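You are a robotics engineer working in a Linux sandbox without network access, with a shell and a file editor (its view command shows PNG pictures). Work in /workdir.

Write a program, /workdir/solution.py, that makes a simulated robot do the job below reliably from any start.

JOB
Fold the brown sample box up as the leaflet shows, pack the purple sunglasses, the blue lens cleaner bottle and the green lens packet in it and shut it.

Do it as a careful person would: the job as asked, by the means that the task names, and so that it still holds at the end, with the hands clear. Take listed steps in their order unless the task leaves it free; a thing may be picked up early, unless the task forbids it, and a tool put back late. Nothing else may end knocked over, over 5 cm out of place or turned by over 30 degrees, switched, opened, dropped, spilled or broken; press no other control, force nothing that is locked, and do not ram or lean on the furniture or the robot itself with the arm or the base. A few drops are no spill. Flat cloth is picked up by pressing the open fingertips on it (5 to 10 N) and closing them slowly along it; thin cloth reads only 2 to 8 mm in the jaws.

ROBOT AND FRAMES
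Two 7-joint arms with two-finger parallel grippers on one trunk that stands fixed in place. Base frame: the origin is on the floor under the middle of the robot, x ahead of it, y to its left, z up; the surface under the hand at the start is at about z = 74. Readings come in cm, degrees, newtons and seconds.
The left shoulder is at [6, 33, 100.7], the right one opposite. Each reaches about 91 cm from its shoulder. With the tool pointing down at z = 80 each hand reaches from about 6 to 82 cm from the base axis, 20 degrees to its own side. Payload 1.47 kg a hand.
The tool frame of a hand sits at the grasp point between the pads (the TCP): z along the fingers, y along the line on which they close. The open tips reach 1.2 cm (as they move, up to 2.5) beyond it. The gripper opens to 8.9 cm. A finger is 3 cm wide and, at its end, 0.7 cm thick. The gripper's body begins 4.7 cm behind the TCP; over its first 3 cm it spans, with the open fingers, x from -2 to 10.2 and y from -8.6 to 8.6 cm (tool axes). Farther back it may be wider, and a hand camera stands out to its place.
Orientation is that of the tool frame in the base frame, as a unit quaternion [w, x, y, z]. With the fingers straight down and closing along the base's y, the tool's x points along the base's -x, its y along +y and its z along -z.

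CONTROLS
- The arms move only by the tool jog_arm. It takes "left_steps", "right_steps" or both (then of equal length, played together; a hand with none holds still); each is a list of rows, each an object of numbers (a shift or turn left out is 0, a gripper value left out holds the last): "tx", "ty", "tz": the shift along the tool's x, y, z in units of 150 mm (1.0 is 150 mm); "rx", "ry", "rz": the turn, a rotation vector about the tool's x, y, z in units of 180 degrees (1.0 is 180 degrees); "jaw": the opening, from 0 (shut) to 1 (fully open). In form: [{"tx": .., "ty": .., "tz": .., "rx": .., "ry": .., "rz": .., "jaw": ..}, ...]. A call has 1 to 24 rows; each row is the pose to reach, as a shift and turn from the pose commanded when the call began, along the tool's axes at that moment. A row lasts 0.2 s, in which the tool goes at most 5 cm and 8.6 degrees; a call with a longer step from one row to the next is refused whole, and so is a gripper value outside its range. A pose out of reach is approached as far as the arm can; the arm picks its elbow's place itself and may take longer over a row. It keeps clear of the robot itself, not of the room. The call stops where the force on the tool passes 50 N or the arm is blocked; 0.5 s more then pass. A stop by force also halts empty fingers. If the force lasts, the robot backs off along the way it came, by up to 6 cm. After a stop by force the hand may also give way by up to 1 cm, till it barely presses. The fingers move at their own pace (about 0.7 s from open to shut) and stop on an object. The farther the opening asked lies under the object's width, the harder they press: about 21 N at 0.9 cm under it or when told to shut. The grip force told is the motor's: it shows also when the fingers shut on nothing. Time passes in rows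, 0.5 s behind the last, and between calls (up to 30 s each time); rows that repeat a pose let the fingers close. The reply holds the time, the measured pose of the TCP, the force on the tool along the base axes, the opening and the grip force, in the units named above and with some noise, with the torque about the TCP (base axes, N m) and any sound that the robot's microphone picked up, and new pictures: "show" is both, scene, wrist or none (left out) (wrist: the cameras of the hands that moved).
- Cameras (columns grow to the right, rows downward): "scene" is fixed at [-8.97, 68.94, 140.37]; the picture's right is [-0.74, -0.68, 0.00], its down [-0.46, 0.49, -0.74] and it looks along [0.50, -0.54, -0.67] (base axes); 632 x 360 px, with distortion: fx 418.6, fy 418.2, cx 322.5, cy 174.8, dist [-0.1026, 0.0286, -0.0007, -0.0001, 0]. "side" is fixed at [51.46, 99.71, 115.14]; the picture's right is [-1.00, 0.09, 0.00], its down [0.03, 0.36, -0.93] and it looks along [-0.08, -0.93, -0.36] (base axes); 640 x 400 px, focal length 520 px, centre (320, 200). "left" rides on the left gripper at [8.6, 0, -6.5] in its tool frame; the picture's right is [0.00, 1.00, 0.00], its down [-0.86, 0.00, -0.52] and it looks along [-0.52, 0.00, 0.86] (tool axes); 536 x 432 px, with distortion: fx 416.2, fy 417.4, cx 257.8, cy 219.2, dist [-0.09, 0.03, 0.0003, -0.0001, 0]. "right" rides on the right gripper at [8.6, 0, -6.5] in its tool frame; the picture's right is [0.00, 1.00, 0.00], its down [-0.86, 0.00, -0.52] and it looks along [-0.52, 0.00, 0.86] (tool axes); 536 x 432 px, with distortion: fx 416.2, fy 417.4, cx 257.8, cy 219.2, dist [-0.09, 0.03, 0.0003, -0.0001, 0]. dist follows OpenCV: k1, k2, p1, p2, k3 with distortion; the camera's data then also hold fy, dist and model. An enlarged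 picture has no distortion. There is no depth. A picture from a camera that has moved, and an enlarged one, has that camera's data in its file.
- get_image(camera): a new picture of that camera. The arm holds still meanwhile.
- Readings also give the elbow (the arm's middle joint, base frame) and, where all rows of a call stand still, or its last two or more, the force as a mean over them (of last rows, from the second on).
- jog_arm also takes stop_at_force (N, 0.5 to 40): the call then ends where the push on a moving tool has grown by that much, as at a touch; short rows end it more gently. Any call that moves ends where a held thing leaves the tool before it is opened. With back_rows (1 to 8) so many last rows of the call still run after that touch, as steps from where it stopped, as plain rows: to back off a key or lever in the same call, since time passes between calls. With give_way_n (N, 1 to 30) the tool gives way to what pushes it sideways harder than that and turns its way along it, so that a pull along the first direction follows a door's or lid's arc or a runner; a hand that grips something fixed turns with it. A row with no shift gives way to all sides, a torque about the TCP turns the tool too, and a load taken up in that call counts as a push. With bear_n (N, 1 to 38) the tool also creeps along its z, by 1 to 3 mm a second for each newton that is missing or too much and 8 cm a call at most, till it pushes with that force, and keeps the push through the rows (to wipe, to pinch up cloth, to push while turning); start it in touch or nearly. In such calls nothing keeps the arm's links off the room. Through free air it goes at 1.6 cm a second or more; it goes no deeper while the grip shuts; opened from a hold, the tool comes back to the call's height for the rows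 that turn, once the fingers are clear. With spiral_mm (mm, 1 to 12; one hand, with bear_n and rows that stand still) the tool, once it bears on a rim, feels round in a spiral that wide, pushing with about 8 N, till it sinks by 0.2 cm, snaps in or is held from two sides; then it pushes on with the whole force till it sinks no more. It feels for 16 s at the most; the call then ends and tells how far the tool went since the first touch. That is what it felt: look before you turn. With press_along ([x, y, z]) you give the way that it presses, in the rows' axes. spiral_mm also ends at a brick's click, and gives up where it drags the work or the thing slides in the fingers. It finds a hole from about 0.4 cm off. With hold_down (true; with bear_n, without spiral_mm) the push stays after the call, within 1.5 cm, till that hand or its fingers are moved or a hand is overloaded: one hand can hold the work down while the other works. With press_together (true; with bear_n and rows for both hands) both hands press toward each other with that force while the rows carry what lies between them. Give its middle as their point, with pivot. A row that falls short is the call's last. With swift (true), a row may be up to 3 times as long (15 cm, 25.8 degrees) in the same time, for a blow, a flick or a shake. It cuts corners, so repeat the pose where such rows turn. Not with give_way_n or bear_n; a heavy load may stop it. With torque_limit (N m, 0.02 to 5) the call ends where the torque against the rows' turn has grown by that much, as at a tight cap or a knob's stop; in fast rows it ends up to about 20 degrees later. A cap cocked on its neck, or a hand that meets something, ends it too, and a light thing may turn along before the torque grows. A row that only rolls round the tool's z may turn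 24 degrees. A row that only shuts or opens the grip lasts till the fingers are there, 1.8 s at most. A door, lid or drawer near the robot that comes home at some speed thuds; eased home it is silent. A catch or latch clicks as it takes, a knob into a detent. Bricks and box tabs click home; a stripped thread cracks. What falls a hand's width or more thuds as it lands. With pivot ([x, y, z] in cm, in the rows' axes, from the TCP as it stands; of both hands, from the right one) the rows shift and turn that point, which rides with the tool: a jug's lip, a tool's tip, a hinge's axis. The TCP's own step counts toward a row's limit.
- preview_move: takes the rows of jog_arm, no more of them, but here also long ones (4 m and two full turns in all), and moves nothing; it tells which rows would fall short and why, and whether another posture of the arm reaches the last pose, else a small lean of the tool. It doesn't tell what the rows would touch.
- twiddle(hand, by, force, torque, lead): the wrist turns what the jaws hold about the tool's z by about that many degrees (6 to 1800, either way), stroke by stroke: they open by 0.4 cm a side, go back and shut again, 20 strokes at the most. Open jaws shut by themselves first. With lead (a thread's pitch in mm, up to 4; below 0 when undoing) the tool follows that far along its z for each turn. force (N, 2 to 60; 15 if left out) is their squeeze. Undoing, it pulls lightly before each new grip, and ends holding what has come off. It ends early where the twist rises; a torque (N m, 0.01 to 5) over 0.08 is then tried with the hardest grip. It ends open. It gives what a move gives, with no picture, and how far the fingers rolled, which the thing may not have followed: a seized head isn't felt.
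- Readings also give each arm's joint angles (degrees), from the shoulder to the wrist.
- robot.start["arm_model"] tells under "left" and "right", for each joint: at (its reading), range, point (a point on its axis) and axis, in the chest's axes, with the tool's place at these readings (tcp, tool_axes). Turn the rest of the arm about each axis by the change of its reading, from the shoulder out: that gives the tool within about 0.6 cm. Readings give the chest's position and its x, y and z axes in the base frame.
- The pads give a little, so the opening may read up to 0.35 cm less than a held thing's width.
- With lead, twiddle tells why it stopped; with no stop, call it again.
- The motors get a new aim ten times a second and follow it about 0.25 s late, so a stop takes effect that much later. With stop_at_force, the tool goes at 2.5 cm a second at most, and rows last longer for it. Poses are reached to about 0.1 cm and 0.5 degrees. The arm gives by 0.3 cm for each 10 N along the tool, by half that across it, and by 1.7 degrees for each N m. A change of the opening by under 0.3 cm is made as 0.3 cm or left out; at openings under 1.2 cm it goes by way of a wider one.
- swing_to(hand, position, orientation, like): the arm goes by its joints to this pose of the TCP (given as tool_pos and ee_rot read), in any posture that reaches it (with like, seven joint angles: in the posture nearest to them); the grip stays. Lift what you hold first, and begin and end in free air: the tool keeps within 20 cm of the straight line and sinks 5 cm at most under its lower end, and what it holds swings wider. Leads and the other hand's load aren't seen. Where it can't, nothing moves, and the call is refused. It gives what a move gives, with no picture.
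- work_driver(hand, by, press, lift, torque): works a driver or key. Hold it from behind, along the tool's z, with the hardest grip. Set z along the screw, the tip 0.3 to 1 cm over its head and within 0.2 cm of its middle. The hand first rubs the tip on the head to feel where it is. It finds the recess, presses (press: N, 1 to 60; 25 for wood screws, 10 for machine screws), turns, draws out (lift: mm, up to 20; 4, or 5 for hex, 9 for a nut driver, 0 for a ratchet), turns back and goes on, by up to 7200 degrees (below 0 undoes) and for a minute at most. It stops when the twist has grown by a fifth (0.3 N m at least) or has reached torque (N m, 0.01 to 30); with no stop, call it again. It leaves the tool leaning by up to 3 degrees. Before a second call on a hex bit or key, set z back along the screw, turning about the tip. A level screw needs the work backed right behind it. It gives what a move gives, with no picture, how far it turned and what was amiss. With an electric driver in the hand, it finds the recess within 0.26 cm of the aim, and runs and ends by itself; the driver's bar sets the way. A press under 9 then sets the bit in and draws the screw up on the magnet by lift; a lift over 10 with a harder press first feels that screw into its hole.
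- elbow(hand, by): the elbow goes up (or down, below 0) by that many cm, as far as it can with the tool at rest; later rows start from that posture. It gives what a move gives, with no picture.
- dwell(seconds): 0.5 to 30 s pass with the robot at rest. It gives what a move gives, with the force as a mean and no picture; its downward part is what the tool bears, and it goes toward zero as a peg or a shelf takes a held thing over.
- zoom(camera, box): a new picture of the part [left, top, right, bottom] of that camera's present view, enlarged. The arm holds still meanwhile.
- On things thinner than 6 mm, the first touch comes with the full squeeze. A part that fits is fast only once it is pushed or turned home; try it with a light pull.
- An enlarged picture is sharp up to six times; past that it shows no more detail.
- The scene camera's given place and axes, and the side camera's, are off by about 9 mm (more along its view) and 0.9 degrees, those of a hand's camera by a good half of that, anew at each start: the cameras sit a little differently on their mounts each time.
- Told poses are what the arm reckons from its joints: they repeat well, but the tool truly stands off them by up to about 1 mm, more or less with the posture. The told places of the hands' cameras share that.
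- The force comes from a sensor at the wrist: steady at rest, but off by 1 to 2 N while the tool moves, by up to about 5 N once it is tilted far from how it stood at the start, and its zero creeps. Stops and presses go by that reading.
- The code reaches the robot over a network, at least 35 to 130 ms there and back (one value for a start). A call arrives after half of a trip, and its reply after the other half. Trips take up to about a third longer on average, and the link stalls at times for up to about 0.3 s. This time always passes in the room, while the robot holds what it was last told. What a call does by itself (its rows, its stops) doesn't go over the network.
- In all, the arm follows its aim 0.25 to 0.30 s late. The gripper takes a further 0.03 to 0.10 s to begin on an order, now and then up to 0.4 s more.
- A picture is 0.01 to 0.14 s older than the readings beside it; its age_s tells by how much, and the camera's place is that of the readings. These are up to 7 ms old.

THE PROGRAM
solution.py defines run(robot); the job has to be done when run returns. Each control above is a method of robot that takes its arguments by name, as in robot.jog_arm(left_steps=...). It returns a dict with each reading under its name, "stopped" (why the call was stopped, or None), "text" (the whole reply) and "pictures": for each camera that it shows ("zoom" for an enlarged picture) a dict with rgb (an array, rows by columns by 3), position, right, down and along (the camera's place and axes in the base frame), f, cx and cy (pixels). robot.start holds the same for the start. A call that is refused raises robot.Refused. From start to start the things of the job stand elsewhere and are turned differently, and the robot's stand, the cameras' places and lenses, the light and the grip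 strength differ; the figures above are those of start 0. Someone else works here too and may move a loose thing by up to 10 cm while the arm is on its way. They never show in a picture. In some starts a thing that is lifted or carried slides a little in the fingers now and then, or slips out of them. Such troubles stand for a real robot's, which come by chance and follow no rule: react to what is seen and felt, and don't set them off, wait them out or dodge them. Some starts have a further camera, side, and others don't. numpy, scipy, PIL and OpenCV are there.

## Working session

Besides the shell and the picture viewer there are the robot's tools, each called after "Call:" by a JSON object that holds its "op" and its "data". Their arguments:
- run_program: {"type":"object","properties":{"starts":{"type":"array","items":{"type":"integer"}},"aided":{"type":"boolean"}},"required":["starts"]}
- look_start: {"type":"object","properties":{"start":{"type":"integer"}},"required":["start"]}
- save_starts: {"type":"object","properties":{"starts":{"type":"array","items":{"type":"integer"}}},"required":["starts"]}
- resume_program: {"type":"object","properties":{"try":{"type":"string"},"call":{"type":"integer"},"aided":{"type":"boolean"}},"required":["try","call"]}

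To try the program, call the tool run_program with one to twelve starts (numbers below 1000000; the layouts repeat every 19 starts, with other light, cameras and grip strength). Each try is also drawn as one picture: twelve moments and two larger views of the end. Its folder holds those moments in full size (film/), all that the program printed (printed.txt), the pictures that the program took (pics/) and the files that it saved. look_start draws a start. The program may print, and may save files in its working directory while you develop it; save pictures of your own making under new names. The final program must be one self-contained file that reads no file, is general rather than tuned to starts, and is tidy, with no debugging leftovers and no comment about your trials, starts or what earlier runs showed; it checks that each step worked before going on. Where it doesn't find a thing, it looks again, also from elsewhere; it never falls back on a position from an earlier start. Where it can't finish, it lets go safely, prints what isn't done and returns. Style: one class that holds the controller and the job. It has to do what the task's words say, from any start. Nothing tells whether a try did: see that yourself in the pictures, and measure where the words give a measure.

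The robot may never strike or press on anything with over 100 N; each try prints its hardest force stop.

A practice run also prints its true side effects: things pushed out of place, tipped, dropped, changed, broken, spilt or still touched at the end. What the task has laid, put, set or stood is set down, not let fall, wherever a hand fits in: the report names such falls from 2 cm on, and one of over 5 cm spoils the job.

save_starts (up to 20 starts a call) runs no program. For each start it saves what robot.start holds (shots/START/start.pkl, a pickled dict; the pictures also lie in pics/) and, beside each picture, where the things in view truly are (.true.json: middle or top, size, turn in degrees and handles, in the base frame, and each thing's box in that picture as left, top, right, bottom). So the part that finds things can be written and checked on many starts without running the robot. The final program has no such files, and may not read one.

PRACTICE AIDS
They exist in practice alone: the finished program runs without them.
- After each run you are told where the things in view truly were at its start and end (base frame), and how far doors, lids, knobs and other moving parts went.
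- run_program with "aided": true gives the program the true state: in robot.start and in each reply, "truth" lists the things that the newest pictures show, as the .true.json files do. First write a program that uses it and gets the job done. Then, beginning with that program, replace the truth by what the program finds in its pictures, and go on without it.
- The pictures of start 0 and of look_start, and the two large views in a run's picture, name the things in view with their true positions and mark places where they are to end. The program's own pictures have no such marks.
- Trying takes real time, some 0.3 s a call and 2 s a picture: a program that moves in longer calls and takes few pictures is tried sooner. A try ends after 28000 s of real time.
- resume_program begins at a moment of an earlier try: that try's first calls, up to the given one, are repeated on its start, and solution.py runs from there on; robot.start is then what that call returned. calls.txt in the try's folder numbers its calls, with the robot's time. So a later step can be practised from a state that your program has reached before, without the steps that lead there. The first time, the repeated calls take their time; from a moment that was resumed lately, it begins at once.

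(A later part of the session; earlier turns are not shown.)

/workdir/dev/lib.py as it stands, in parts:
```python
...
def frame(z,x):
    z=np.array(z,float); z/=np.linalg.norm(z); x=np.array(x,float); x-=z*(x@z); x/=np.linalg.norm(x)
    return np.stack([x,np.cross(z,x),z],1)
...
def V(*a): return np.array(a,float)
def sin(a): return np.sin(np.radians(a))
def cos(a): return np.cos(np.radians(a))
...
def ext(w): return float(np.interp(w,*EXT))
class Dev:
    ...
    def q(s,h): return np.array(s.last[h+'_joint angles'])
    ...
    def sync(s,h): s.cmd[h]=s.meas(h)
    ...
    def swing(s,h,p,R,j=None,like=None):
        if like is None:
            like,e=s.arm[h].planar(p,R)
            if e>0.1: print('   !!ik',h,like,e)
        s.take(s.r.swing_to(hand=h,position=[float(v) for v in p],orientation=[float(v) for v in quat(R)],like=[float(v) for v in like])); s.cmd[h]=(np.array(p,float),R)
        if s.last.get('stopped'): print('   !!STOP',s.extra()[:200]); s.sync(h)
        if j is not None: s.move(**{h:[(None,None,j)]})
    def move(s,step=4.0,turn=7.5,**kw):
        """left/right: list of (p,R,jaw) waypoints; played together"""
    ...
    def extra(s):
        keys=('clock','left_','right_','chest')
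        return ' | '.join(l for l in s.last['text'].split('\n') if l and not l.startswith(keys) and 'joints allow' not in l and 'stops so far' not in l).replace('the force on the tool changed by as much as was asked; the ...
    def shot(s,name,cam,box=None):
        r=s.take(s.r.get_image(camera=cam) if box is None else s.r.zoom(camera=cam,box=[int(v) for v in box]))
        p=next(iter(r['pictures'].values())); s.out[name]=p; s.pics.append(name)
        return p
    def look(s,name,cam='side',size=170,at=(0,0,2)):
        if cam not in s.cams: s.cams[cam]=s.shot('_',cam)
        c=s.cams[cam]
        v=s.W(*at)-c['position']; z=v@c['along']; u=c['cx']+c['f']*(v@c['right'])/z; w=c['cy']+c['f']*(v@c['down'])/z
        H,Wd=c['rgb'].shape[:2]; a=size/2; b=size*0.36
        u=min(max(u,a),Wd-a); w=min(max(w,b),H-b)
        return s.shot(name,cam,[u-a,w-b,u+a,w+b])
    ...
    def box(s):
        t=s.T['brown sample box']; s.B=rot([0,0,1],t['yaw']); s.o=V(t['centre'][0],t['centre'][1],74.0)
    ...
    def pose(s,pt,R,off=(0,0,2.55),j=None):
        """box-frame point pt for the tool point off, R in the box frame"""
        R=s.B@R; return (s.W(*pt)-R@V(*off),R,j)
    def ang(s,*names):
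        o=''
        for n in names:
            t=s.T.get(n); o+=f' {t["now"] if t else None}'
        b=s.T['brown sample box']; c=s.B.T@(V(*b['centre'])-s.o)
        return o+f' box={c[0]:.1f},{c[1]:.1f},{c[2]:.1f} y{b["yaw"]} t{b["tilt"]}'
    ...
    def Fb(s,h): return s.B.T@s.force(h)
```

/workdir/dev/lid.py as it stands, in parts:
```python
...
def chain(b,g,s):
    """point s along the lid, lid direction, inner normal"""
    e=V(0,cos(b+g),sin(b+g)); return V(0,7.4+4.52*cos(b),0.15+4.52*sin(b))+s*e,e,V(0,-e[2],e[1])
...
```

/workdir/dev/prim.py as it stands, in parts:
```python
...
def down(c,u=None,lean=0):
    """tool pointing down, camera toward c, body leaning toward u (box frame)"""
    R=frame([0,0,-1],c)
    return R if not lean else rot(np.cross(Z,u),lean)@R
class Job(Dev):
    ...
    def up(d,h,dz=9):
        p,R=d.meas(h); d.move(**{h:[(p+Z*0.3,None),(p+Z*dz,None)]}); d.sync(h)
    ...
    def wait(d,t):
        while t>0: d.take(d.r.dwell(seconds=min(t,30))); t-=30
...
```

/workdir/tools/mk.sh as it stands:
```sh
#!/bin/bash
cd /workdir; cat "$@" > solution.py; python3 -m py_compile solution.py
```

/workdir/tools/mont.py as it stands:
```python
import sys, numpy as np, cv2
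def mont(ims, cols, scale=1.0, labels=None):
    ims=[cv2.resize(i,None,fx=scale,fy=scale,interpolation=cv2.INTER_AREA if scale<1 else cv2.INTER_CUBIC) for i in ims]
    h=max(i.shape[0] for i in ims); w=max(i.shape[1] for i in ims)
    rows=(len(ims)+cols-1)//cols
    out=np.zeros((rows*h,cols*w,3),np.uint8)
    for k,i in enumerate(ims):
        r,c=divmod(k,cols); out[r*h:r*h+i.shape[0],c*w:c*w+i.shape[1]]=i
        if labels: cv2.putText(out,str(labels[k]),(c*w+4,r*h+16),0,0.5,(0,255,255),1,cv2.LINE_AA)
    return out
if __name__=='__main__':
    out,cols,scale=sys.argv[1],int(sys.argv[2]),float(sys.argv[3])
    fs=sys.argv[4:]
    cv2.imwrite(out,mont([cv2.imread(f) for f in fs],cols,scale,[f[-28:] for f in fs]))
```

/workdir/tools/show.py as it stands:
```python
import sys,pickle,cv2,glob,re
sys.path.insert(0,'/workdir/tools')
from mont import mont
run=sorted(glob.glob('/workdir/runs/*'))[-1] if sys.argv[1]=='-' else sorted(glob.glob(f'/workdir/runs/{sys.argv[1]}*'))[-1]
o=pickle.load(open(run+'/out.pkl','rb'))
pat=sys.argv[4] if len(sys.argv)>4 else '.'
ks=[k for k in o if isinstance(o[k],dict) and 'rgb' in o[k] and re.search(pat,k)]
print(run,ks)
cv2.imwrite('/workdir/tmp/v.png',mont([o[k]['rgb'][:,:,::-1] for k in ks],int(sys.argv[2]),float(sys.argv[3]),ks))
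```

```bash
cd /workdir && sed -n '/^def main/,$p' runs/034_start7/solution.py; cat runs/034_start7/printed.txt | cut -c1-150; cat dev/e9.py; nproc; free -g | head -2
```

```text
def main(d):
    def pr(tag): print(tag,d.Fb('left').round(0),d.Fb('right').round(0),d.ang(*LID),d.last['right_width'],d.extra()[:100])
    d.look('a',size=200,at=(0,6,8))
    d.up('right',10); d.box()
    RA=down(X,X,45); RA=frame(RA[:,2],Z); A=lambda k,w:d.pose(V(5.3,-7.08,3.6)-RA[:,2]*k,RA,(0,0,2.5),w/8.88)
    d.move(left=d.pose((-20,18,22),down(Y,-X,30),j=0))
    d.swing('right',*A(12,3)); d.move(right=[A(0,3)]); d.move(right=[A(0,0)]); d.move(right=[A(-0.2,0)]); pr('pinch')
    P=lambda *a,**k:pushpose(d,*a,**k)
    p,R,j=P(26,0,8); d.swing('left',p+d.B@V(-10,0,5),R,0); d.move(left=[(p+d.B@V(-7,0,0),R),(p,R)]); pr('under')
    d.move(left=[P(b,0,s) for b,s in zip(np.linspace(33,90,7),np.linspace(8,9.5,7))]); pr('up')
    for gg in ((8,16,24,32,40),(46,52),(57,62)):
        d.move(left=[P(91,g,9.5+g/60) for g in gg]); pr(gg[-1])
    d.look('b',size=160,at=(0,0,5))
    d.move(right=[A(0,1.8)]*2+[A(9,1.8)]); pr('let go')
    N=lambda s,z:d.nose(-Y,X,s,(3,0),z,15)
    d.move(right=[d.pose((14,-13,10),RA),N(11,8),N(9,2),N(7.6,2)]); pr('stop')
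    for gg in ((66,70),(74,78),(82,85),(88,),(89,),(91,),(93,)):
        d.move(left=[P(91,g,9.5+g/60) for g in gg]); pr(gg[-1])
    d.look('c',size=160,at=(0,0,5))
    d.move(left=[P(91,88,11),P(91,80,11),P(91,90,11,8)]); pr('released')
    d.move(right=[N(10,2),N(12,10)]); d.wait(5); d.look('e',size=160,at=(0,0,5)); pr('end')
pinch [-0.  1.  0.] [-1.  2.  5.]  33.7 -1.6 100.8 97.8 98.3 box=-0.1,-0.0,0.2 y-93.0 t0 0.96 
under [-0.  1. -0.] [-2.  1.  6.]  34.0 -1.5 100.8 97.8 98.3 box=-0.1,0.1,0.2 y-93.0 t0 0.96 
up [-1.  2. -1.] [-1.  1.  5.]  86.0 5.4 100.8 97.8 98.3 box=-0.1,-0.0,0.3 y-93.0 t1 0.96 
40 [0. 3. 1.] [-0. -0.  7.]  86.0 38.3 100.8 97.8 98.3 box=-0.2,-0.2,0.3 y-92.0 t1 0.96 
52 [-0.  4.  1.] [-1. -1.  5.]  86.0 49.1 100.8 101.0 98.3 box=-0.3,-0.3,0.2 y-92.0 t1 0.96 
62 [0. 9. 7.] [-0. -3.  6.]  90.8 55.6 100.8 113.1 98.3 box=-0.4,-0.5,0.2 y-91.0 t0 0.99 
let go [-0.  2.  1.] [-1.  1.  2.]  90.6 57.7 100.8 101.3 98.3 box=-0.4,-0.8,0.1 y-88.0 t0 1.87 
stop [-1.  2.  1.] [ 1. -1.  2.]  90.5 57.0 100.8 101.2 104.5 box=-0.9,-0.1,0.1 y-79.0 t0 0.0 
70 [-0.  2.  1.] [ 1. -1.  2.]  90.5 65.4 100.8 101.2 104.4 box=-1.2,-0.3,0.2 y-74.0 t0 0.0 
78 [0. 1. 1.] [ 0. -0.  2.]  90.6 74.9 100.8 101.2 101.7 box=-1.4,-0.5,0.1 y-71.0 t0 0.0 
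85 [-0.  2.  1.] [ 1. -1.  2.]  90.6 83.3 100.8 101.2 101.5 box=-1.6,-0.7,0.2 y-70.0 t0 0.0 
88 [-0.  2.  1.] [ 1. -1.  2.]  90.6 87.6 100.8 101.2 101.5 box=-1.7,-0.7,0.1 y-69.0 t0 0.0 
89 [-0.  1.  2.] [ 1. -1.  2.]  90.5 88.7 100.8 101.2 101.5 box=-1.7,-0.7,0.1 y-69.0 t0 0.0 
91 [-0.  3.  3.] [ 1. -1.  2.]  90.6 91.0 100.8 101.2 101.5 box=-1.7,-0.7,0.1 y-69.0 t0 0.0 
93 [0. 3. 7.] [ 1. -1.  2.]  90.6 92.5 100.8 101.2 101.5 box=-1.7,-0.7,0.1 y-69.0 t0 0.0 
released [-0.  1.  0.] [ 1. -1.  2.]  78.9 61.3 100.8 101.2 101.4 box=-1.9,-0.8,0.1 y-66.0 t0 0.0 
end [-0.  1.  0.] [ 0. -0.  2.]  78.8 61.2 100.8 101.2 101.4 box=-1.9,-0.9,0.2 y-66.0 t0 0.0 3.48 times; it has an f, cx and cy of its own
def main(d):
    h='right'; u=-Y; c=X; v=(1,0)
    names=('front wall','wall top','inner wall','left side','left front ear','right side','right front ear')
    def pr(tag): print(tag,(d.Fb(h)-d.f0).round(1),d.ang(*names),d.last['right_width'])
    N=lambda s,z,t=0:d.nose(u,c,s,v,z,t)
    d.up('left'); d.move(right=[d.nose(X,Y,16,(0,-10),11,0),N(18,10)])
    d.hold('left',(-2.5,3.5),down(V(-1,1,0),V(-1,1,0),24),pre=-4*Y); d.look('a',size=200)
    z=d.prise(h,u,c,v,7.4,17.1,32,'front wall',C=7,pen=0.9); pr('free')
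    d.erect(h,u,c,v,7.4,17.1,z,70); pr(70); d.need('front wall',40)
    d.move(right=[d.pad(u,c,15,v,5,5.3,12),d.pad(u,c,18,v,3,5.3,12),N(19,3)]); pr('free')
    def arc(a):
        pen=np.interp(a,[10,45,90],[0.4,0.3,0.1]); dep=np.interp(a,[20,60,90],[2.0,2.0,0.7]); back=np.interp(a,[75,90],[0.68,0])
        return N(7.4+9.7*cos(a)+0.15*sin(a)-pen+back,z+9.7*sin(a)-0.15*cos(a)-dep,0)
    for aa in ((28,34,40,50),(60,70,80),(85,90)):
        d.move(right=[arc(a) for a in aa]); pr(aa[-1])
    d.look('b',size=200)
    def top(f,r=4.5): return N(7.4-r*sin(f)+0.15*cos(f),4.68+r*cos(f)+0.15*sin(f))
    for ff in ((8,15),(22,30),(40,50),(60,70,78)):
        d.move(right=[top(f) for f in ff]); pr(f'top {ff[-1]}')
    d.look('c',size=200)
    A=lambda s,z,w:d.pad(Y,c,-s,v,z,w,0)
    d.move(right=[A(3.55,5.75,w) for w in (1.2,2.4,3.6,4.8,4.8)]); pr('open')
    def low(t,r=3.2):
        s=6.7-r*cos(t)-0.15*sin(t); return A(s,4.68-r*sin(t)+0.15*cos(t),7.55-s+np.interp(t,[0,30,60],[0.6,0.3,0]))
    for tt in ((0,10),(20,30),(40,50),(60,),(70,),(80,)):
        d.move(right=[low(t) for t in tt]); pr(f'low {tt[-1]}')
    d.look('d',size=200)
    d.move(right=[A(6.55,1.5,1.0)]*3); pr('shut'); print(d.extra())
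    d.move(right=[(None,None,0)]*3); pr('shut0'); print(d.extra())
    d.wait(3); d.move(right=[(None,None,0.4)]*3); pr('open')
    d.up('right'); pr('up'); d.look('e',size=200)
2
               total        used        free      shared  buff/cache   available
Mem:               3           0           3           0           0           3
```

```bash
cd /workdir && cat > dev/model.py <<'E'
def panels(side=90,ear=90,front=90,top=82,inner=98,back=0,lid=0,wing=0,flap=0,**k):
    """name -> (origin, along hinge, outward, polygon)"""
    def child(par,at,h,o,a):
        O,U,W=par; N=np.cross(U,W); O=O+U*at[0]+W*at[1]; H=U*h[0]+W*h[1]; D=U*o[0]+W*o[1]
        return O,H,D*cos(a)+N*sin(a)
    sym=lambda *p:[(x,y) for x,y in p]+[(-x,y) for x,y in p[::-1]]
    F=(Z*0.15,X,Y); P={'floor':(*F,sym((9.12,-7.4),(9.12,7.4)))}
    for sx,n in ((1,'r'),(-1,'l')):
        S=child(F,(sx*9.12,0),(0,-sx),(sx,0),k.get('side'+n,side)); P['side'+n]=(*S,sym((7.1,0),(7.1,4.53)))
        for sy,m in ((1,'b'),(-1,'f')):
            e=-sx*sy; E=child(S,(e*7.1,0),(0,-e),(e,0),k.get('ear'+n+m,ear))
            P['ear'+n+m]=(*E,[(-e*x,y) for x,y in ((0.3,0),(4.35,0),(4.35,4.6),(3.2,5.9),(0.3,5.9))])
    A=child(F,(0,-7.4),(-1,0),(0,-1),front); P['front']=(*A,sym((9.12,0),(9.12,4.53)))
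    A=child(A,(0,4.53),(1,0),(0,1),top); P['top']=(*A,sym((8.8,0),(8.8,0.7)))
    A=child(A,(0,0.7),(1,0),(0,1),inner); P['inner']=(*A,sym((8.8,0),(8.55,4.47)))
    A=child(F,(0,7.4),(1,0),(0,1),back); P['back']=(*A,sym((8.9,0),(8.9,4.52)))
    A=child(A,(0,4.52),(1,0),(0,1),lid); P['lid']=(*A,sym((8.7,0),(8.7,13.77)))
    P['flap']=(*child(A,(0,13.77),(1,0),(0,1),flap),sym((8.2,0),(7.05,3.66)))
    for sx,n in ((1,'r'),(-1,'l')):
        P['wing'+n]=(*child(A,(sx*8.7,0),(0,-sx),(sx,0),k.get('wing'+n,wing)),[(-sx*s,t) for s,t in ((0.48,0),(13.08,0),(11.78,3.6),(4.48,3.6),(2.58,2.6),(0.98,1.3))])
    return P
def block(x,y,z,st=0.4):
    ax=[np.linspace(a,b,max(2,int(abs(b-a)/st)+2)) for a,b in (x,y,z)]
    G=np.stack(np.meshgrid(*ax,indexing='ij'),-1); m=np.ones(G.shape[:3],bool); m[1:-1,1:-1,1:-1]=False
    return G[m]
def cloud(w):
    e=ext(w); k=5.2+3.4*w/8.9; C={}
    for sg,n in ((1,'+'),(-1,'-')):
        C['f'+n]=np.concatenate([block((-1.5,1.5),(sg*w/2,sg*(w/2+0.6)),(e-4.2,e),0.25),block((-.75,.75),(sg*w/2,sg*(w/2+1.28)),(e-4.2,e-0.9),0.25)])
        C['k'+n]=np.concatenate([block((-1.3,1.3),(sg*w/2,sg*(w/2+2.2)),(-3.5,e-5)),block((-1.3,1.3),(0,sg*k),(-5.5,-3.5))])
    C['body']=block((-2.5,2.5),(-5.2,5.2),(-13,-4.6),0.7); C['bb']=block((-5.5,-2.5),(-1.8,1.8),(-11.5,-7.5),0.7); C['cam']=block((6.8,10.4),(-1.5,1.5),(-8.8,-4.8),0.7)
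    return C
def slab(P,pan):
    O,U,W,poly=pan; q=P-O; u=np.stack([q@U,q@W],1); h=np.abs(q@np.cross(U,W))-0.15
    a=np.array(poly,float); b=np.roll(a,-1,0); n=np.stack([(b-a)[:,1],(a-b)[:,0]],1); n/=np.linalg.norm(n,axis=1)[:,None]+1e-9
    if ((a.mean(0)-a)*n).sum()>0: n=-n
    e=(u@n.T-(a*n).sum(1)).max(1)
    return np.where((e>0)&(h>0),np.hypot(e,h),np.maximum(e,h))
def check(d,tag,pose,near=0.8,w=None,**ang):
    if type(d.r).__name__!='Mock': return pose
    import sys
    p,R,j=pose; w=j*8.88 if w is None else w; o=[]
    for cn,c in cloud(w).items():
        P=((c@R.T+p)-d.o)@d.B
        if P[:,2].min()<near: o.append(f'{cn}:table {P[:,2].min():.1f}')
        for pn,pan in panels(**ang).items():
            s=slab(P,pan); i=s.argmin()
            if s[i]<near: o.append(f'{cn}:{pn} {s[i]:.1f}'+(f'@{P[i].round(1)}'.replace(' ]',']') if s[i]<0.1 else ''))
    print(tag,'; '.join(o),file=sys.stderr); return pose
E
cat > dev/e15.py <<'E'
def lidtouch(d,b,g,s,x,a,lam,w,gapn=0):
    """front finger against the lid's outer face"""
    t=V(0,cos(a),sin(a)); R=frame(-(t*cos(lam)-X*sin(lam)),t); p,e,n=chain(b,g,s)
    sg=np.sign(R[:,1]@V(0,-t[2],t[1])); tip=V(0,sg*w/2,ext(w))
    F=(cloud(w)['f+' if sg>0 else 'f-']-tip)@R.T; F=F[F[:,0]+x>-8.85]
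    h=F@n; k=np.exp((h-h.max())/0.25); c=(F*k[:,None]).sum(0)/k.sum()
    return d.pose(p+X*x-n*(h.max()+0.15+gapn)-e*(c@e),R,tip,w/8.88)
def main(d):
    def pr(tag): print(tag,d.Fb('left').round(0),d.Fb('right').round(0),d.ang('back wall','lid','lid flap'),d.extra()[:100])
    d.up('right',10); d.box(); K=dict(wing=100,flap=50)
    RA=down(X,X,45); RA=frame(RA[:,2],Z); A=lambda k,w:d.pose(V(4.5,-7.08,3.3)-RA[:,2]*k,RA,(0,0,2.5),w/8.88)
    d.move(left=d.pose((-20,18,24),down(Y,-X,30),j=0))
    d.swing('right',*A(12,3)); d.move(right=[check(d,'A',A(0,3),back=40,**K)]); d.move(right=[A(0,0)]); d.move(right=[A(-0.2,0)]); pr('pinch')
    P=lambda b,g,*a,**k:check(d,f'{b:.0f},{g:.0f}',lidtouch(d,b,g,*a,**k),back=b,lid=g,**K)
    p,R,j=P(26,0,7,-5.5,90,62,0); d.swing('left',p+d.B@V(-10,0,5),R,0); d.move(left=[(p+d.B@V(-7,0,0),R),(p,R)]); pr('under')
    d.move(left=[P(b,0,s,-5.5,90,62,0) for b,s in zip(np.linspace(33,90,7),np.linspace(7,8,7))]); pr('up')
    d.move(left=[P(91,*a) for a in ((10,8,-5.5,84,61,0),(20,8,-5.5,74,60,0),(28,7.8,-5,62,57,0),(35,7.5,-4,54,54,0),(40,7.2,-2.5,52,50,0),(44,7,-1,52,48,0))]); pr('44')
    check(d,'A44',A(0,1),back=90,lid=44,**K)
    d.move(left=[P(91,*a) for a in ((44,6.8,-1,48,48,2),(44,6.6,-1,46,48,4),(44,6.5,-1,46,48,6),(44,6.5,-1,46,48,7.6))]); pr('open')
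    d.look('b',size=160,at=(0,0,5))
    d.move(right=[A(0,1.8)]*2+[A(11,1.8)]); pr('let go')
    RS=down(-Y,-Y,10); S=lambda y,z,w=4:d.pose((1,y,z),RS,(-1.5,0,ext(w)),w/8.88)
    d.swing('right',*S(-13,9))
    d.move(left=[P(90.5,g,6.5,-1,a,48,7.6) for g,a in ((50,49),(57,52),(64,55),(70,57))]); pr('70')
    d.move(right=[S(-11,4.95)]); d.look('c',size=160,at=(0,0,5))
    for y in (-8.5,-7.5,-6.8,-6.1):
        d.move(right=[S(y,4.95)],step=0.5); pr(y)
    check(d,'S',S(-6.1,4.95),back=90,lid=72,wing=100,flap=102)
    d.look('d',size=160,at=(0,0,5))
    for g,a in ((76,60),(80,63),(84,66)):
        d.move(left=[P(90.5,g,6.5,-1,a,48,7.4)],step=0.2); pr(g)
    check(d,'S',S(-6.1,4.95),back=90,lid=84,wing=100,flap=98)
    d.move(right=[S(-7,5.0),S(-12,6)]); pr('out')
    d.move(left=[P(90.5,g,6.5,-1,a,48,7.4) for g,a in ((87,68),(90,70),(92,70))]); pr('pressed')
    d.move(left=[P(90.5,90,6.2,-1,70,48,7.8,k) for k in (0.5,1.5,8)]); pr('released')
    d.wait(10); pr('end'); d.look('e',size=160,at=(0,0,5)); d.shot('r','right')
E
tools/mk.sh dev/lib.py dev/prim.py dev/lid.py dev/model.py dev/e15.py && python3 - <<'E'
import pickle,glob
log=pickle.load(open('/workdir/runs/035_start7/out.pkl','rb'))['log']; print(len(log))
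E
python3 tools/mock.py 035 1
```

```text
29
mock ok 36 calls 55 s {'left': array([  -8.,   10.,    7.,  130.,   49.,   71., -114.]), 'right': array([ 73.,  18.,  -1., 120., -15.,  39., -96.])}A f+:sider 0.7
26,0 f+:table 0.5; f+:lid -0.0@[-8.5 17.9  5.1]; f+:wingl 0.1; k+:lid 0.6; k+:wingl 0.5; f-:table 0.5; f-:lid 0.3; f-:wingl 0.4; k-:lid 0.6; k-:wingl 0.5
33,0 f+:lid -0.0@[-8.5 17.4  6.4]; f+:wingl 0.1; k+:lid 0.6; k+:wingl 0.5; f-:lid 0.3; f-:wingl 0.5; k-:lid 0.6; k-:wingl 0.6; cam:wingl 0.8
42,0 f+:lid -0.0@[-8.5 16.5  8.3]; f+:wingl 0.1; k+:lid 0.6; k+:wingl 0.5; f-:lid 0.4; f-:wingl 0.5; k-:lid 0.7; k-:wingl 0.6; cam:wingl 0.8
52,0 f+:lid -0.0@[-8.6 14.7  9.3]; f+:wingl 0.1; k+:lid 0.6; k+:wingl 0.5; f-:lid 0.5; f-:wingl 0.7; k-:lid 0.7; k-:wingl 0.7; cam:flap 0.6
62,0 f+:lid -0.0@[-8.6 13.4 10.9]; f+:wingl 0.1; k+:lid 0.6; k+:wingl 0.5; f-:lid 0.8; cam:flap 0.6
71,0 f+:lid -0.0@[-8.6 11.7 12.2]; f+:wingl 0.1; k+:lid 0.6; k+:wingl 0.5; cam:flap 0.7
80,0 f+:lid 0.0@[-8.6  9.8 13.3]; f+:wingl 0.1; k+:lid 0.6; k+:wingl 0.5
90,0 f+:lid -0.0@[-7.9  7.6 13.5]; f+:wingl 0.1; k+:lid 0.6; k+:wingl 0.5
91,10 f+:lid 0.0@[-6.7  6.1 12.]; f+:wingl 0.4; k+:lid 0.6; k+:wingl 0.6
91,20 f+:lid 0.0@[-6.2  4.9 11.4]; f-:lid 0.5
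91,28 f+:lid 0.0@[-5.8  3.8 11.4]; f-:lid 0.3
91,35 f+:lid 0.0@[-4.9  3.  10.9]; f-:lid 0.2
91,40 f+:lid 0.0@[-3.5  2.6 10.3]; f-:lid 0.1
91,44 f+:lid -0.0@[-2.   2.3  9.9]; f-:lid 0.1@[-2.   2.8  9.5]
A44 f+:sider 0.7; f+:earrf 0.4; f+:front 0.7; f+:top 0.1; f+:inner -0.0@[ 6.8 -6.6  4.5]; k+:wingr 0.0@[ 8.3 -1.5  8.9]; f-:sider 0.7; f-:earrf 0.3; f-:front 0.0@[ 5.2 -7.6  4.5]; f-:top 0.2; f-:inner 0.7; body:wingr -0.1@[ 8.2 -1.9 10.5]; cam:flap -0.0@[ 5.8 -5.6 14.2]
91,44 f+:lid -0.0@[-2.   2.4  9.8]; f-:lid 0.1
91,44 f+:lid -0.0@[-2.   2.6  9.6]; f-:lid 0.1@[-2.   5.9  6.4]
91,44 f+:lid -0.0@[-2.   2.6  9.6]; f-:back 0.2; f-:lid 0.1
91,44 f+:lid -0.0@[-2.   2.6  9.6]
90,50 f+:lid 0.0@[-2.   2.7  8.7]
90,57 f+:lid 0.0@[-2.   2.2  8.2]; f-:back 0.6
90,64 f+:lid -0.0@[-2.   1.7  7.5]; f-:back 0.4
90,70 f+:lid 0.0@[-2.   1.4  6.9]; f-:back 0.3
S f+:front 0.0@[-1.  -7.5  4.7]; f+:top -0.1@[-1.2 -7.2  4.7]; f+:inner 0.1@[-1.  -6.8  4.8]; f+:flap -0.0@[-1.4 -6.2  5.4]; f-:earrf 0.8; f-:front 0.0@[ 3.  -7.5  4.7]; f-:top -0.1@[ 3.  -7.2  4.7]; f-:inner 0.1@[ 3.  -6.8  4.8]; f-:flap -0.0@[ 3.4 -6.2  5.4]
90,76 f+:lid -0.0@[-2.   1.2  6.3]; f-:back 0.1@[-2.   7.6  2.6]
90,80 f+:lid -0.0@[-2.   1.1  5.9]; f-:back 0.2
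90,84 f+:lid 0.0@[-2.   1.   5.4]; f-:back 0.2
S f+:front 0.0@[-1.  -7.5  4.7]; f+:top -0.1@[-1.2 -7.2  4.7]; f+:inner 0.1@[-1.  -6.8  4.8]; f+:lid 0.0@[-1.  -6.3  6.2]; f+:flap -0.1@[-1.4 -6.3  5.9]; f-:earrf 0.8; f-:front 0.0@[ 3.  -7.5  4.7]; f-:top -0.1@[ 3.  -7.2  4.7]; f-:inner 0.1@[ 3.  -6.8  4.8]; f-:lid 0.0@[ 3.  -6.3  6.2]; f-:flap -0.1@[ 3.6 -6.3  5.9]
90,87 f+:lid 0.0@[-2.   1.   5.1]; f-:back 0.3
90,90 f+:lid -0.0@[-2.   0.9  4.8]; f-:back 0.4
90,92 f+:lid 0.0@[-2.   0.9  4.5]; f-:back 0.3
90,90 f+:lid 0.5
90,90 
90,90 
```

```bash
cd /workdir && python3 - <<'E'
s=open('dev/e15.py').read()
s=s.replace("V(4.5,-7.08,3.3)","V(5.0,-7.08,3.3)")
s=s.replace("((10,8,-5.5,84,61,0),(20,8,-5.5,74,60,0),(28,7.8,-5,62,57,0),(35,7.5,-4,54,54,0),(40,7.2,-2.5,52,50,0),(44,7,-1,52,48,0))","((10,8,-5.5,84,61,0),(18,8,-5.5,74,60,0),(24,7.8,-5,64,57,0),(30,7.5,-4,58,54,0),(34,7.2,-2.5,55,50,0),(38,7,-1,55,48,0))")
s=s.replace("lid=44,**K","lid=38,**K").replace("((44,6.8,-1,48,48,2),(44,6.6,-1,46,48,4),(44,6.5,-1,46,48,6),(44,6.5,-1,46,48,7.6))","((38,6.8,0,50,48,2),(38,6.6,0.5,48,48,4),(38,6.5,1,46,48,6),(38,6.5,1,46,48,7.6))")
s=s.replace("P(90.5,g,6.5,-1,","P(90.5,g,6.5,1,").replace("P(90.5,90,6.2,-1,","P(90.5,90,6.2,1,").replace("((50,49),(57,52)","((44,47),(50,49),(57,52)")
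s=s.replace("4.95","5.45").replace("S(-7,5.0)","S(-7,5.5)")
s=s.replace("""    for g,a in ((76,60),(80,63),(84,66)):
        d.move(left=[P(90.5,g,6.5,1,a,48,7.4)],step=0.2); pr(g)""","""    for g,a,y in ((76,60,-6.1),(80,63,-6.3),(84,66,-6.5)):
        d.move(left=[P(90.5,g,6.5,1,a,48,7.4)],right=[S(y,5.45)],step=0.2); pr(g)""").replace("check(d,'S',S(-6.1,5.45),back=90,lid=84","check(d,'S',S(-6.5,5.45),back=90,lid=84")
open('dev/e15.py','w').write(s)
E
tools/mk.sh dev/lib.py dev/prim.py dev/lid.py dev/model.py dev/e15.py && python3 tools/mock.py 035 1 2>&1 | tail -n +10 | cut -c1-260
```

```text
91,10 f+:lid 0.0@[-6.7  6.1 12.]; f+:wingl 0.4; k+:lid 0.6; k+:wingl 0.6
91,18 f+:lid 0.0@[-6.2  5.2 11.4]; f+:wingl 0.8; f-:lid 0.5
91,24 f+:lid 0.0@[-5.8  4.3 11.5]; f-:lid 0.4
91,30 f+:lid -0.0@[-4.9  3.6 11.1]; f-:lid 0.3
91,34 f+:lid -0.0@[-3.5  3.3 10.7]; f-:lid 0.2
91,38 f+:lid -0.0@[-2.   3.  10.3]; f-:lid 0.2
A44 f+:sider 0.4; f+:earrf 0.4; f+:front 0.7; f+:top 0.1; f+:inner -0.0@[ 6.2 -6.6  2.4]; f-:sider 0.5; f-:earrf 0.3; f-:front 0.0@[ 5.6 -7.6  4.6]; f-:top 0.2; f-:inner 0.7; body:wingr 0.4
91,38 f+:lid 0.0@[-1.   3.  10.2]; f-:lid 0.5
91,38 f+:lid 0.0@[-0.5  3.2 10.]; f-:lid 0.7
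91,38 f+:lid 0.0@[-0.   3.2 10.]
91,38 f+:lid 0.0@[-0.   3.2 10.]
90,44 f+:lid 0.0@[-0.   2.7  9.6]
90,50 f+:lid 0.0@[-0.   2.7  8.7]
90,57 f+:lid -0.0@[-0.   2.2  8.2]; f-:back 0.6
90,64 f+:lid -0.0@[-0.   1.7  7.5]; f-:back 0.4
90,70 f+:lid 0.0@[-0.   1.4  6.9]; f-:back 0.3
S f+:front 0.5; f+:top 0.4; f+:inner 0.5; f+:flap -0.1@[-1.6 -6.1  5.5]; f-:front 0.5; f-:top 0.4; f-:inner 0.5; f-:flap -0.1@[ 3.  -6.1  5.5]
90,76 f+:lid -0.0@[-0.   1.2  6.3]; f-:back 0.1@[-0.   7.6  2.6]
90,80 f+:lid -0.0@[-0.   1.1  5.9]; f-:back 0.2
90,84 f+:lid 0.0@[-0.   1.   5.4]; f-:back 0.2
S f+:front 0.6; f+:top 0.5; f+:inner 0.6; f+:lid 0.3; f+:flap 0.1@[-1.6 -6.5  5.5]; f-:front 0.6; f-:top 0.5; f-:inner 0.6; f-:lid 0.3; f-:flap 0.1@[ 3.4 -6.5  5.5]
90,87 f+:lid 0.0@[-0.   1.   5.1]; f-:back 0.3
90,90 f+:lid -0.0@[-0.   0.9  4.8]; f-:back 0.4
90,92 f+:lid 0.0@[-0.   0.9  4.5]; f-:back 0.3
90,90 f+:lid 0.5
90,90 
90,90 
mock ok 36 calls 55 s {'left': array([  -7.,   10.,    8.,  130.,   51.,   69., -112.]), 'right': array([ 73.,  18.,  -1., 120., -15.,  39., -96.])}
```

Call:
{"op": "resume_program", "data": {"try": "033_start7", "call": 218, "aided": true}}

```text
start 7: the program ran to its end; ended at 713 s after 35 calls; force stops 0; side effects: sample box is still touched; sample box lid is still touched; picture: runs/036_start7/film.png
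truly, at the start (base frame, cm): brown sample box middle [41.4, 15.5, 74.1], turned -92.0 degrees; purple sunglasses middle [33.6, -15.5, 76.3], turned 104.0 degrees; brown sample box inside top [41.6, 15.5, 74.3], turned -92.0 degrees; blue lens cleaner bottle middle [42.9, -17.9, 75.6], turned 108.0 degrees; green lens packet middle [40.9, -9.7, 75.4], turned 99.0 degrees; goods tray middle [38.4, -14.4, 74.5], turned 104.0 degrees; brown sample box left side middle [41.7, 26.9, 74.1], turned to 0.0 degrees (shut 90.0, open 0.0); brown sample box back wall middle [51.1, 15.3, 74.1], turned to -0.0 degrees (shut 90.0, open 0.0); brown sample box front wall middle [31.7, 15.8, 74.1], turned to -0.0 degrees (shut 90.0, open 0.0); brown sample box left back ear middle [51.3, 26.6, 74.1], turned to 0.0 degrees (shut 90.0, open 0.0); brown sample box left front ear middle [31.8, 27.2, 74.1], turned to -0.0 degrees (shut 90.0, open 0.0); brown sample box wall top middle [29.1, 15.9, 74.1], turned to -0.0 degrees (shut 90.0, open 0.0); brown sample box right side middle [41.1, 4.1, 74.1], turned to 0.0 degrees (shut 90.0, open 0.0); brown sample box inner wall middle [26.6, 16.0, 74.1], turned to 0.0 degrees (shut 90.0, open 0.0); brown sample box right back ear middle [50.7, 3.9, 74.1], turned to 0.0 degrees (shut 90.0, open 0.0); brown sample box right front ear middle [31.1, 4.4, 74.1], turned to -0.0 degrees (shut 90.0, open 0.0)
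truly, at the end (base frame, cm): brown sample box middle [23.5, 6.9, 74.1], turned -56.0 degrees; purple sunglasses middle [33.6, -15.5, 76.3], turned 104.0 degrees; brown sample box inside top [23.6, 7.0, 74.3], turned -56.0 degrees; blue lens cleaner bottle middle [42.9, -17.9, 75.6], turned 108.0 degrees; green lens packet middle [40.9, -9.7, 75.4], turned 99.0 degrees; brown sample box left back ear middle [25.7, 16.5, 76.4], turned to 86.0 degrees (shut 90.0, open 0.0); brown sample box lid flap middle [37.0, 16.1, 91.3], turned to 49.6 degrees (shut 90.0, open 0.0); brown sample box left lid wing middle [29.0, 20.9, 84.6], turned to 96.7 degrees (shut 90.0, open 0.0); brown sample box left side middle [18.3, 14.5, 76.4], turned to 88.8 degrees (shut 90.0, open 0.0); brown sample box back wall middle [30.9, 11.9, 75.8], turned to 47.3 degrees (shut 90.0, open 0.0); brown sample box lid middle [34.8, 14.6, 83.5], turned to 14.3 degrees (shut 90.0, open 0.0); brown sample box right lid wing middle [38.4, 6.9, 84.6], turned to 101.3 degrees (shut 90.0, open 0.0); brown sample box right back ear middle [32.8, 5.2, 76.4], turned to 95.9 degrees (shut 90.0, open 0.0); brown sample box wall top middle [17.6, 2.9, 78.7], turned to 77.8 degrees (shut 90.0, open 0.0); brown sample box inner wall middle [17.9, 3.1, 76.6], turned to 101.1 degrees (shut 90.0, open 0.0); brown sample box front wall middle [17.3, 2.7, 76.4], turned to 89.5 degrees (shut 90.0, open 0.0)
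truly, parts that move: brown sample box left side turns from 90 (shut) to 0 (open) degrees: 0 at the start, 0 to 88.8 on the way, 88.8 at the end; brown sample box back wall turns from 90 (shut) to 0 (open) degrees: -0 at the start, -0 to 90.7 on the way, 47.3 at the end; brown sample box front wall turns from 90 (shut) to 0 (open) degrees: -0 at the start, -0 to 90.4 on the way, 89.5 at the end; brown sample box left back ear turns from 90 (shut) to 0 (open) degrees: 0 at the start, 0 to 92.6 on the way, 86 at the end; brown sample box left front ear turns from 90 (shut) to 0 (open) degrees: -0 at the start, -0 to 89.6 on the way, 89.6 at the end; brown sample box wall top turns from 90 (shut) to 0 (open) degrees: -0 at the start, -0 to 79.6 on the way, 77.8 at the end; brown sample box right side turns from 90 (shut) to 0 (open) degrees: 0 at the start, 0 to 88.8 on the way, 88.8 at the end; brown sample box inner wall turns from 90 (shut) to 0 (open) degrees: 0 at the start, 0 to 101.1 on the way, 101.1 at the end
pinch [-0.  1. -0.] [-1.  1.  4.]  38.7 -0.0 49.7 box=-0.2,0.1,0.2 y-91.0 t0 
under [-0.  2.  0.] [-2.  1.  4.]  38.7 -0.0 49.7 box=-0.2,0.1,0.2 y-91.0 t0 
up [-1.  2. -1.] [-1.  1.  5.]  86.8 5.3 49.7 box=-0.2,0.1,0.3 y-91.0 t1 
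44 [-1.  3.  1.] [-1.  0.  6.]  90.7 36.7 49.7 box=-0.2,-0.1,0.2 y-91.0 t0 
open [-0.  3.  1.] [-1.  0.  6.]  90.7 37.6 49.7 box=-0.2,-0.0,0.2 y-91.0 t0 
let go [-0.  2.  0.] [-1.  1.  2.]  46.6 15.7 49.7 box=3.3,-11.2,0.1 y-76.0 t0 
70 [-0.  1. -0.] [0. 0. 2.]  48.2 16.1 49.6 box=9.6,-11.4,0.1 y-30.0 t0 
-8.5 [-0.  2.  0.] [ 0. -0.  2.]  40.8 14.5 49.6 box=9.6,-12.2,0.1 y-42.0 t0 
-7.5 [-0.  2. -0.] [ 0. -0.  2.]  40.0 14.2 49.6 box=9.4,-12.4,0.1 y-45.0 t0 
-6.8 [-0.  2. -0.] [ 1. -0.  2.]  38.9 14.1 49.6 box=9.2,-12.9,0.2 y-49.0 t0 
-6.1 [-0.  2. -0.] [ 1. -0.  2.]  38.2 13.8 49.6 box=9.1,-13.4,0.2 y-52.0 t0 
76 [-0.  2. -0.] [ 1. -1.  2.]  37.9 13.8 49.6 box=8.9,-14.1,0.2 y-54.0 t0 
80 [-1.  2.  0.] [0. 0. 2.]  38.2 13.9 49.6 box=8.9,-14.4,0.2 y-55.0 t0 
84 [-0.  2. -0.] [ 0. -0.  2.]  38.3 13.9 49.6 box=8.9,-14.5,0.2 y-56.0 t0 
out [-0.  2. -0.] [ 1. -0.  2.]  38.3 13.9 49.6 box=8.9,-14.5,0.1 y-56.0 t0 
pressed [-0.  1. -0.] [ 1. -0.  2.]  38.3 13.9 49.6 box=8.9,-14.5,0.2 y-56.0 t0 
released [-0.  1. -0.] [ 1. -0.  2.]  47.4 14.3 49.6 box=8.9,-14.5,0.2 y-56.0 t0 
end [-0.  1. -0.] [0. 0. 2.]  47.3 14.3 49.6 box=8.9,-14.5,0.1 y-56.0 t0
```

```bash
cd /workdir
python3 - <<'E'
s=open('dev/e15.py').read()
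s=s[:s.index('def main')]
open('dev/close.py','w').write(s)
E
cat > dev/e16.py <<'E'
def main(d):
    def pr(tag): print(tag,d.Fb('left').round(0),d.Fb('right').round(0),d.ang('back wall','lid','lid flap'),d.extra()[:100])
    d.up('right',10); d.box(); K=dict(wing=100,flap=50)
    d.move(left=d.pose((-20,18,24),down(Y,-X,30),j=0))
    RH=down(-Y,-Y,33); H=lambda z,y=0:d.pose((1,-7.55+y,4.83+z),RH,(-0.3,0,ext(4)),4/8.88)
    d.swing('right',*H(8,-2)); d.move(right=[H(1.5),H(0.5)]); d.move(right=[H(-0.1)]*2,step=0.3)
    d.move(right=[(None,None)]*6,bear_n=15,hold_down=True,press_along=[float(v) for v in -(d.B@RH)[2]]); pr('hold')
    P=lambda b,g,*a,**k:lidtouch(d,b,g,*a,**k)
    p,R,j=P(26,0,7,-5.5,90,62,0); d.swing('left',p+d.B@V(-10,0,5),R,0); d.move(left=[(p+d.B@V(-7,0,0),R),(p,R)]); pr('under')
    d.move(left=[P(b,0,s,-5.5,90,62,0) for b,s in zip(np.linspace(33,90,7),np.linspace(7,8,7))]); pr('up')
    d.move(left=[P(91,*a) for a in ((10,8,-5.5,84,61,0),(18,8,-5.5,74,60,0),(24,7.8,-5,64,57,0),(30,7.5,-4,58,54,0),(34,7.2,-2.5,55,50,0),(38,7,-1,55,48,0),(40,6.8,0,50,48,2),(42,6.6,0.5,48,48,4),(44,6.5,1,47,48,6),(46,6.5,1,47,48,7.6))]); pr('46')
    for g in (46,55,60,63): check(d,f'H{g}',H(0),back=90,lid=g,**K)
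    d.move(left=[P(90.5,g,6.5,1,a,48,7.6) for g,a in ((52,50),(57,52),(61,54))]); pr('61')
    d.look('b',size=160,at=(0,0,5))
    S=lambda y,z,t=0,w=4:d.pose((1,y,z),down(-Y,-Y,t),(-1.5,0,ext(w)),w/8.88)
    d.move(right=[H(0.6),H(1,-3)]); d.sync('right'); pr('let go')
    d.move(left=[P(90.5,g,6.5,1,a,48,7.6) for g,a in ((66,55),(70.5,57))]); pr('70')
    d.move(right=[S(-10,6.8)]); d.look('c',size=160,at=(0,0,5))
    for L in (((-9.3,6.6),(-8.4,5.85)),((-7.6,5.2),),((-6.8,5.1),),((-6.1,5.1),)):
        d.move(right=[S(*a) for a in L],step=0.5); pr(L[-1])
    d.look('d',size=160,at=(0,0,5))
    for g,a,y in ((76,60,-6.2),(80,63,-6.5),(84,66,-6.7)):
        d.move(left=[P(90.5,g,6.5,1,a,48,7.4)],right=[S(y,5.1)],step=0.2); pr(g)
    d.move(right=[S(-7.5,5.2),S(-12,6)]); pr('out')
    d.move(left=[P(90.5,g,6.5,1,a,48,7.4) for g,a in ((87,68),(90,70),(92,70))]); pr('pressed')
    d.move(left=[P(90.5,90,6.2,1,70,48,7.8,k) for k in (0.5,1.5,8)]); pr('released')
    d.wait(10); pr('end'); d.look('e',size=160,at=(0,0,5)); d.shot('r','right')
E
tools/mk.sh dev/lib.py dev/prim.py dev/lid.py dev/model.py dev/close.py dev/e16.py && python3 tools/mock.py 035 1 2>&1 | cut -c1-260
```

```text
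H46 f+:front 0.2; f+:top 0.1@[-1.4 -7.5  4.9]; f+:inner 0.4; f-:front 0.2; f-:top 0.1@[ 3.  -7.5  4.9]; f-:inner 0.4
H55 f+:front 0.2; f+:top 0.1@[-1.4 -7.5  4.9]; f+:inner 0.4; f-:front 0.2; f-:top 0.1@[ 3.  -7.5  4.9]; f-:inner 0.4
H60 f+:front 0.2; f+:top 0.1@[-1.4 -7.5  4.9]; f+:inner 0.4; f-:front 0.2; f-:top 0.1@[ 3.  -7.5  4.9]; f-:inner 0.4
H63 f+:front 0.2; f+:top 0.1@[-1.4 -7.5  4.9]; f+:inner 0.4; f+:flap 0.7; f-:front 0.2; f-:top 0.1@[ 3.  -7.5  4.9]; f-:inner 0.4; f-:flap 0.7
mock ok 34 calls 51 s {'left': array([  -7.,   10.,    8.,  130.,   51.,   69., -112.]), 'right': array([  58.,   20.,   11.,  117.,   -6.,   44., -107.])}
```

Call:
{"op": "resume_program", "data": {"try": "033_start7", "call": 218, "aided": true}}

```text
start 7: the program ran to its end; ended at 711 s after 33 calls; force stops 0; side effects: none; picture: runs/037_start7/film.png
truly, at the start (base frame, cm): brown sample box middle [41.4, 15.5, 74.1], turned -92.0 degrees; purple sunglasses middle [33.6, -15.5, 76.3], turned 104.0 degrees; brown sample box inside top [41.6, 15.5, 74.3], turned -92.0 degrees; blue lens cleaner bottle middle [42.9, -17.9, 75.6], turned 108.0 degrees; green lens packet middle [40.9, -9.7, 75.4], turned 99.0 degrees; goods tray middle [38.4, -14.4, 74.5], turned 104.0 degrees; brown sample box left side middle [41.7, 26.9, 74.1], turned to 0.0 degrees (shut 90.0, open 0.0); brown sample box back wall middle [51.1, 15.3, 74.1], turned to -0.0 degrees (shut 90.0, open 0.0); brown sample box front wall middle [31.7, 15.8, 74.1], turned to -0.0 degrees (shut 90.0, open 0.0); brown sample box left back ear middle [51.3, 26.6, 74.1], turned to 0.0 degrees (shut 90.0, open 0.0); brown sample box left front ear middle [31.8, 27.2, 74.1], turned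 to -0.0 degrees (shut 90.0, open 0.0); brown sample box wall top middle [29.1, 15.9, 74.1], turned to -0.0 degrees (shut 90.0, open 0.0); brown sample box right side middle [41.1, 4.1, 74.1], turned to 0.0 degrees (shut 90.0, open 0.0); brown sample box inner wall middle [26.6, 16.0, 74.1], turned to 0.0 degrees (shut 90.0, open 0.0); brown sample box right back ear middle [50.7, 3.9, 74.1], turned to 0.0 degrees (shut 90.0, open 0.0); brown sample box right front ear middle [31.1, 4.4, 74.1], turned to -0.0 degrees (shut 90.0, open 0.0)
truly, at the end (base frame, cm): brown sample box middle [37.6, 15.7, 74.1], turned -91.0 degrees; purple sunglasses middle [33.6, -15.5, 76.3], turned 104.0 degrees; blue lens cleaner bottle middle [42.9, -17.9, 75.6], turned 108.0 degrees; green lens packet middle [40.9, -9.7, 75.4], turned 99.0 degrees; brown sample box wall top middle [30.5, 15.8, 78.7], turned to 79.5 degrees (shut 90.0, open 0.0); brown sample box front wall middle [30.1, 15.8, 76.4], turned to 89.5 degrees (shut 90.0, open 0.0); brown sample box inner wall middle [30.8, 15.8, 76.6], turned to 99.4 degrees (shut 90.0, open 0.0); brown sample box lid flap middle [31.3, 15.8, 76.8], turned to 86.6 degrees (shut 90.0, open 0.0); brown sample box lid middle [38.3, 15.7, 78.6], turned to 93.0 degrees (shut 90.0, open 0.0); brown sample box back wall middle [45.1, 15.5, 76.4], turned to 87.3 degrees (shut 90.0, open 0.0); brown sample box left front ear middle [30.6, 22.2, 76.4], turned to 89.6 degrees (shut 90.0, open 0.0); brown sample box right back ear middle [44.5, 8.9, 76.4], turned to 89.5 degrees (shut 90.0, open 0.0); brown sample box left lid wing middle [38.2, 24.1, 76.9], turned to 100.6 degrees (shut 90.0, open 0.0); brown sample box right lid wing middle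 [37.8, 7.3, 76.9], turned to 100.1 degrees (shut 90.0, open 0.0); brown sample box left side middle [37.8, 24.9, 76.4], turned to 89.2 degrees (shut 90.0, open 0.0); brown sample box right side middle [37.4, 6.5, 76.4], turned to 89.2 degrees (shut 90.0, open 0.0)
truly, parts that move: brown sample box left side turns from 90 (shut) to 0 (open) degrees: 0 at the start, 0 to 89.2 on the way, 89.2 at the end; brown sample box back wall turns from 90 (shut) to 0 (open) degrees: -0 at the start, -0 to 90.7 on the way, 87.3 at the end; brown sample box front wall turns from 90 (shut) to 0 (open) degrees: -0 at the start, -0 to 90.5 on the way, 89.5 at the end; brown sample box left back ear turns from 90 (shut) to 0 (open) degrees: 0 at the start, 0 to 93.9 on the way, 89.5 at the end; brown sample box left front ear turns from 90 (shut) to 0 (open) degrees: -0 at the start, -0 to 89.6 on the way, 89.6 at the end; brown sample box wall top turns from 90 (shut) to 0 (open) degrees: -0 at the start, -0 to 79.5 on the way, 79.5 at the end; brown sample box right side turns from 90 (shut) to 0 (open) degrees: 0 at the start, 0 to 89.2 on the way, 89.2 at the end; brown sample box inner wall turns from 90 (shut) to 0 (open) degrees: 0 at the start, 0 to 99.4 on the way, 99.4 at the end
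hold [-0.  1. -0.] [ 5. -3. 15.]  38.8 0.1 49.7 box=-0.1,-0.0,0.1 y-91.0 t0 
under [-0.  1.  1.] [ 4. -3. 14.]  38.8 0.1 49.7 box=-0.1,-0.0,0.1 y-91.0 t0 
up [-1.  2. -1.] [ 4. -4. 14.]  85.0 4.9 49.7 box=-0.1,-0.0,0.5 y-91.0 t3 
46 [-0.  3.  2.] [ 3. -3. 14.]  90.7 45.7 49.7 box=-0.1,-0.0,0.1 y-91.0 t0 
61 [-1.  3.  1.] [ 3. -3. 14.]  90.7 59.5 49.7 box=-0.1,-0.0,0.2 y-91.0 t0 
let go [-0.  1.  2.] [ 1. -1.  3.]  90.7 59.3 49.7 box=-0.2,-0.2,0.1 y-91.0 t0 
70 [-0.  2.  2.] [ 1. -1.  2.]  90.6 68.3 49.7 box=-0.1,-0.2,0.1 y-91.0 t0 
(-8.4, 5.85) [0. 4. 3.] [ 0. -2.  1.]  89.9 68.2 64.8 box=-0.2,-0.2,0.1 y-91.0 t0 
(-7.6, 5.2) [0. 4. 3.] [ 0. -2.  1.]  89.9 68.0 79.6 box=-0.2,-0.2,0.1 y-91.0 t0 
(-6.8, 5.1) [0. 5. 5.] [ 0. -3. -0.]  89.6 67.5 92.4 box=-0.2,-0.2,0.1 y-91.0 t0 
(-6.1, 5.1) [0. 5. 6.] [ 1. -3. -1.]  89.6 66.9 103.6 box=-0.2,-0.2,0.1 y-91.0 t0 
76 [-0.  4.  4.] [ 0. -2. -0.]  90.5 72.3 105.7 box=-0.2,-0.2,0.1 y-91.0 t0 
80 [-1.  3.  5.] [ 0. -3. -0.]  90.2 76.7 100.1 box=-0.2,-0.2,0.1 y-91.0 t0 
84 [-1.  3.  4.] [ 1. -0.  1.]  88.9 82.9 94.0 box=-0.2,-0.2,0.1 y-91.0 t0 
out [-1.  3.  2.] [0. 0. 1.]  87.4 85.0 91.8 box=-0.1,-0.5,0.1 y-91.0 t0 
pressed [0. 1. 4.] [0. 1. 1.]  87.3 92.8 86.7 box=-0.2,-0.6,0.1 y-91.0 t0 
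released [-0.  2. -0.] [0. 0. 1.]  87.3 93.0 86.6 box=-0.2,-0.6,0.1 y-91.0 t0 
end [-0.  1. -0.] [0. 0. 1.]  87.3 93.0 86.6 box=-0.2,-0.6,0.1 y-91.0 t0
```

```bash
cd /workdir
python tools/show.py 037 2 0.8 '^[bcder]$'
```

```text
/workdir/runs/037_start7 ['b', 'c', 'd', 'e', 'r']
```

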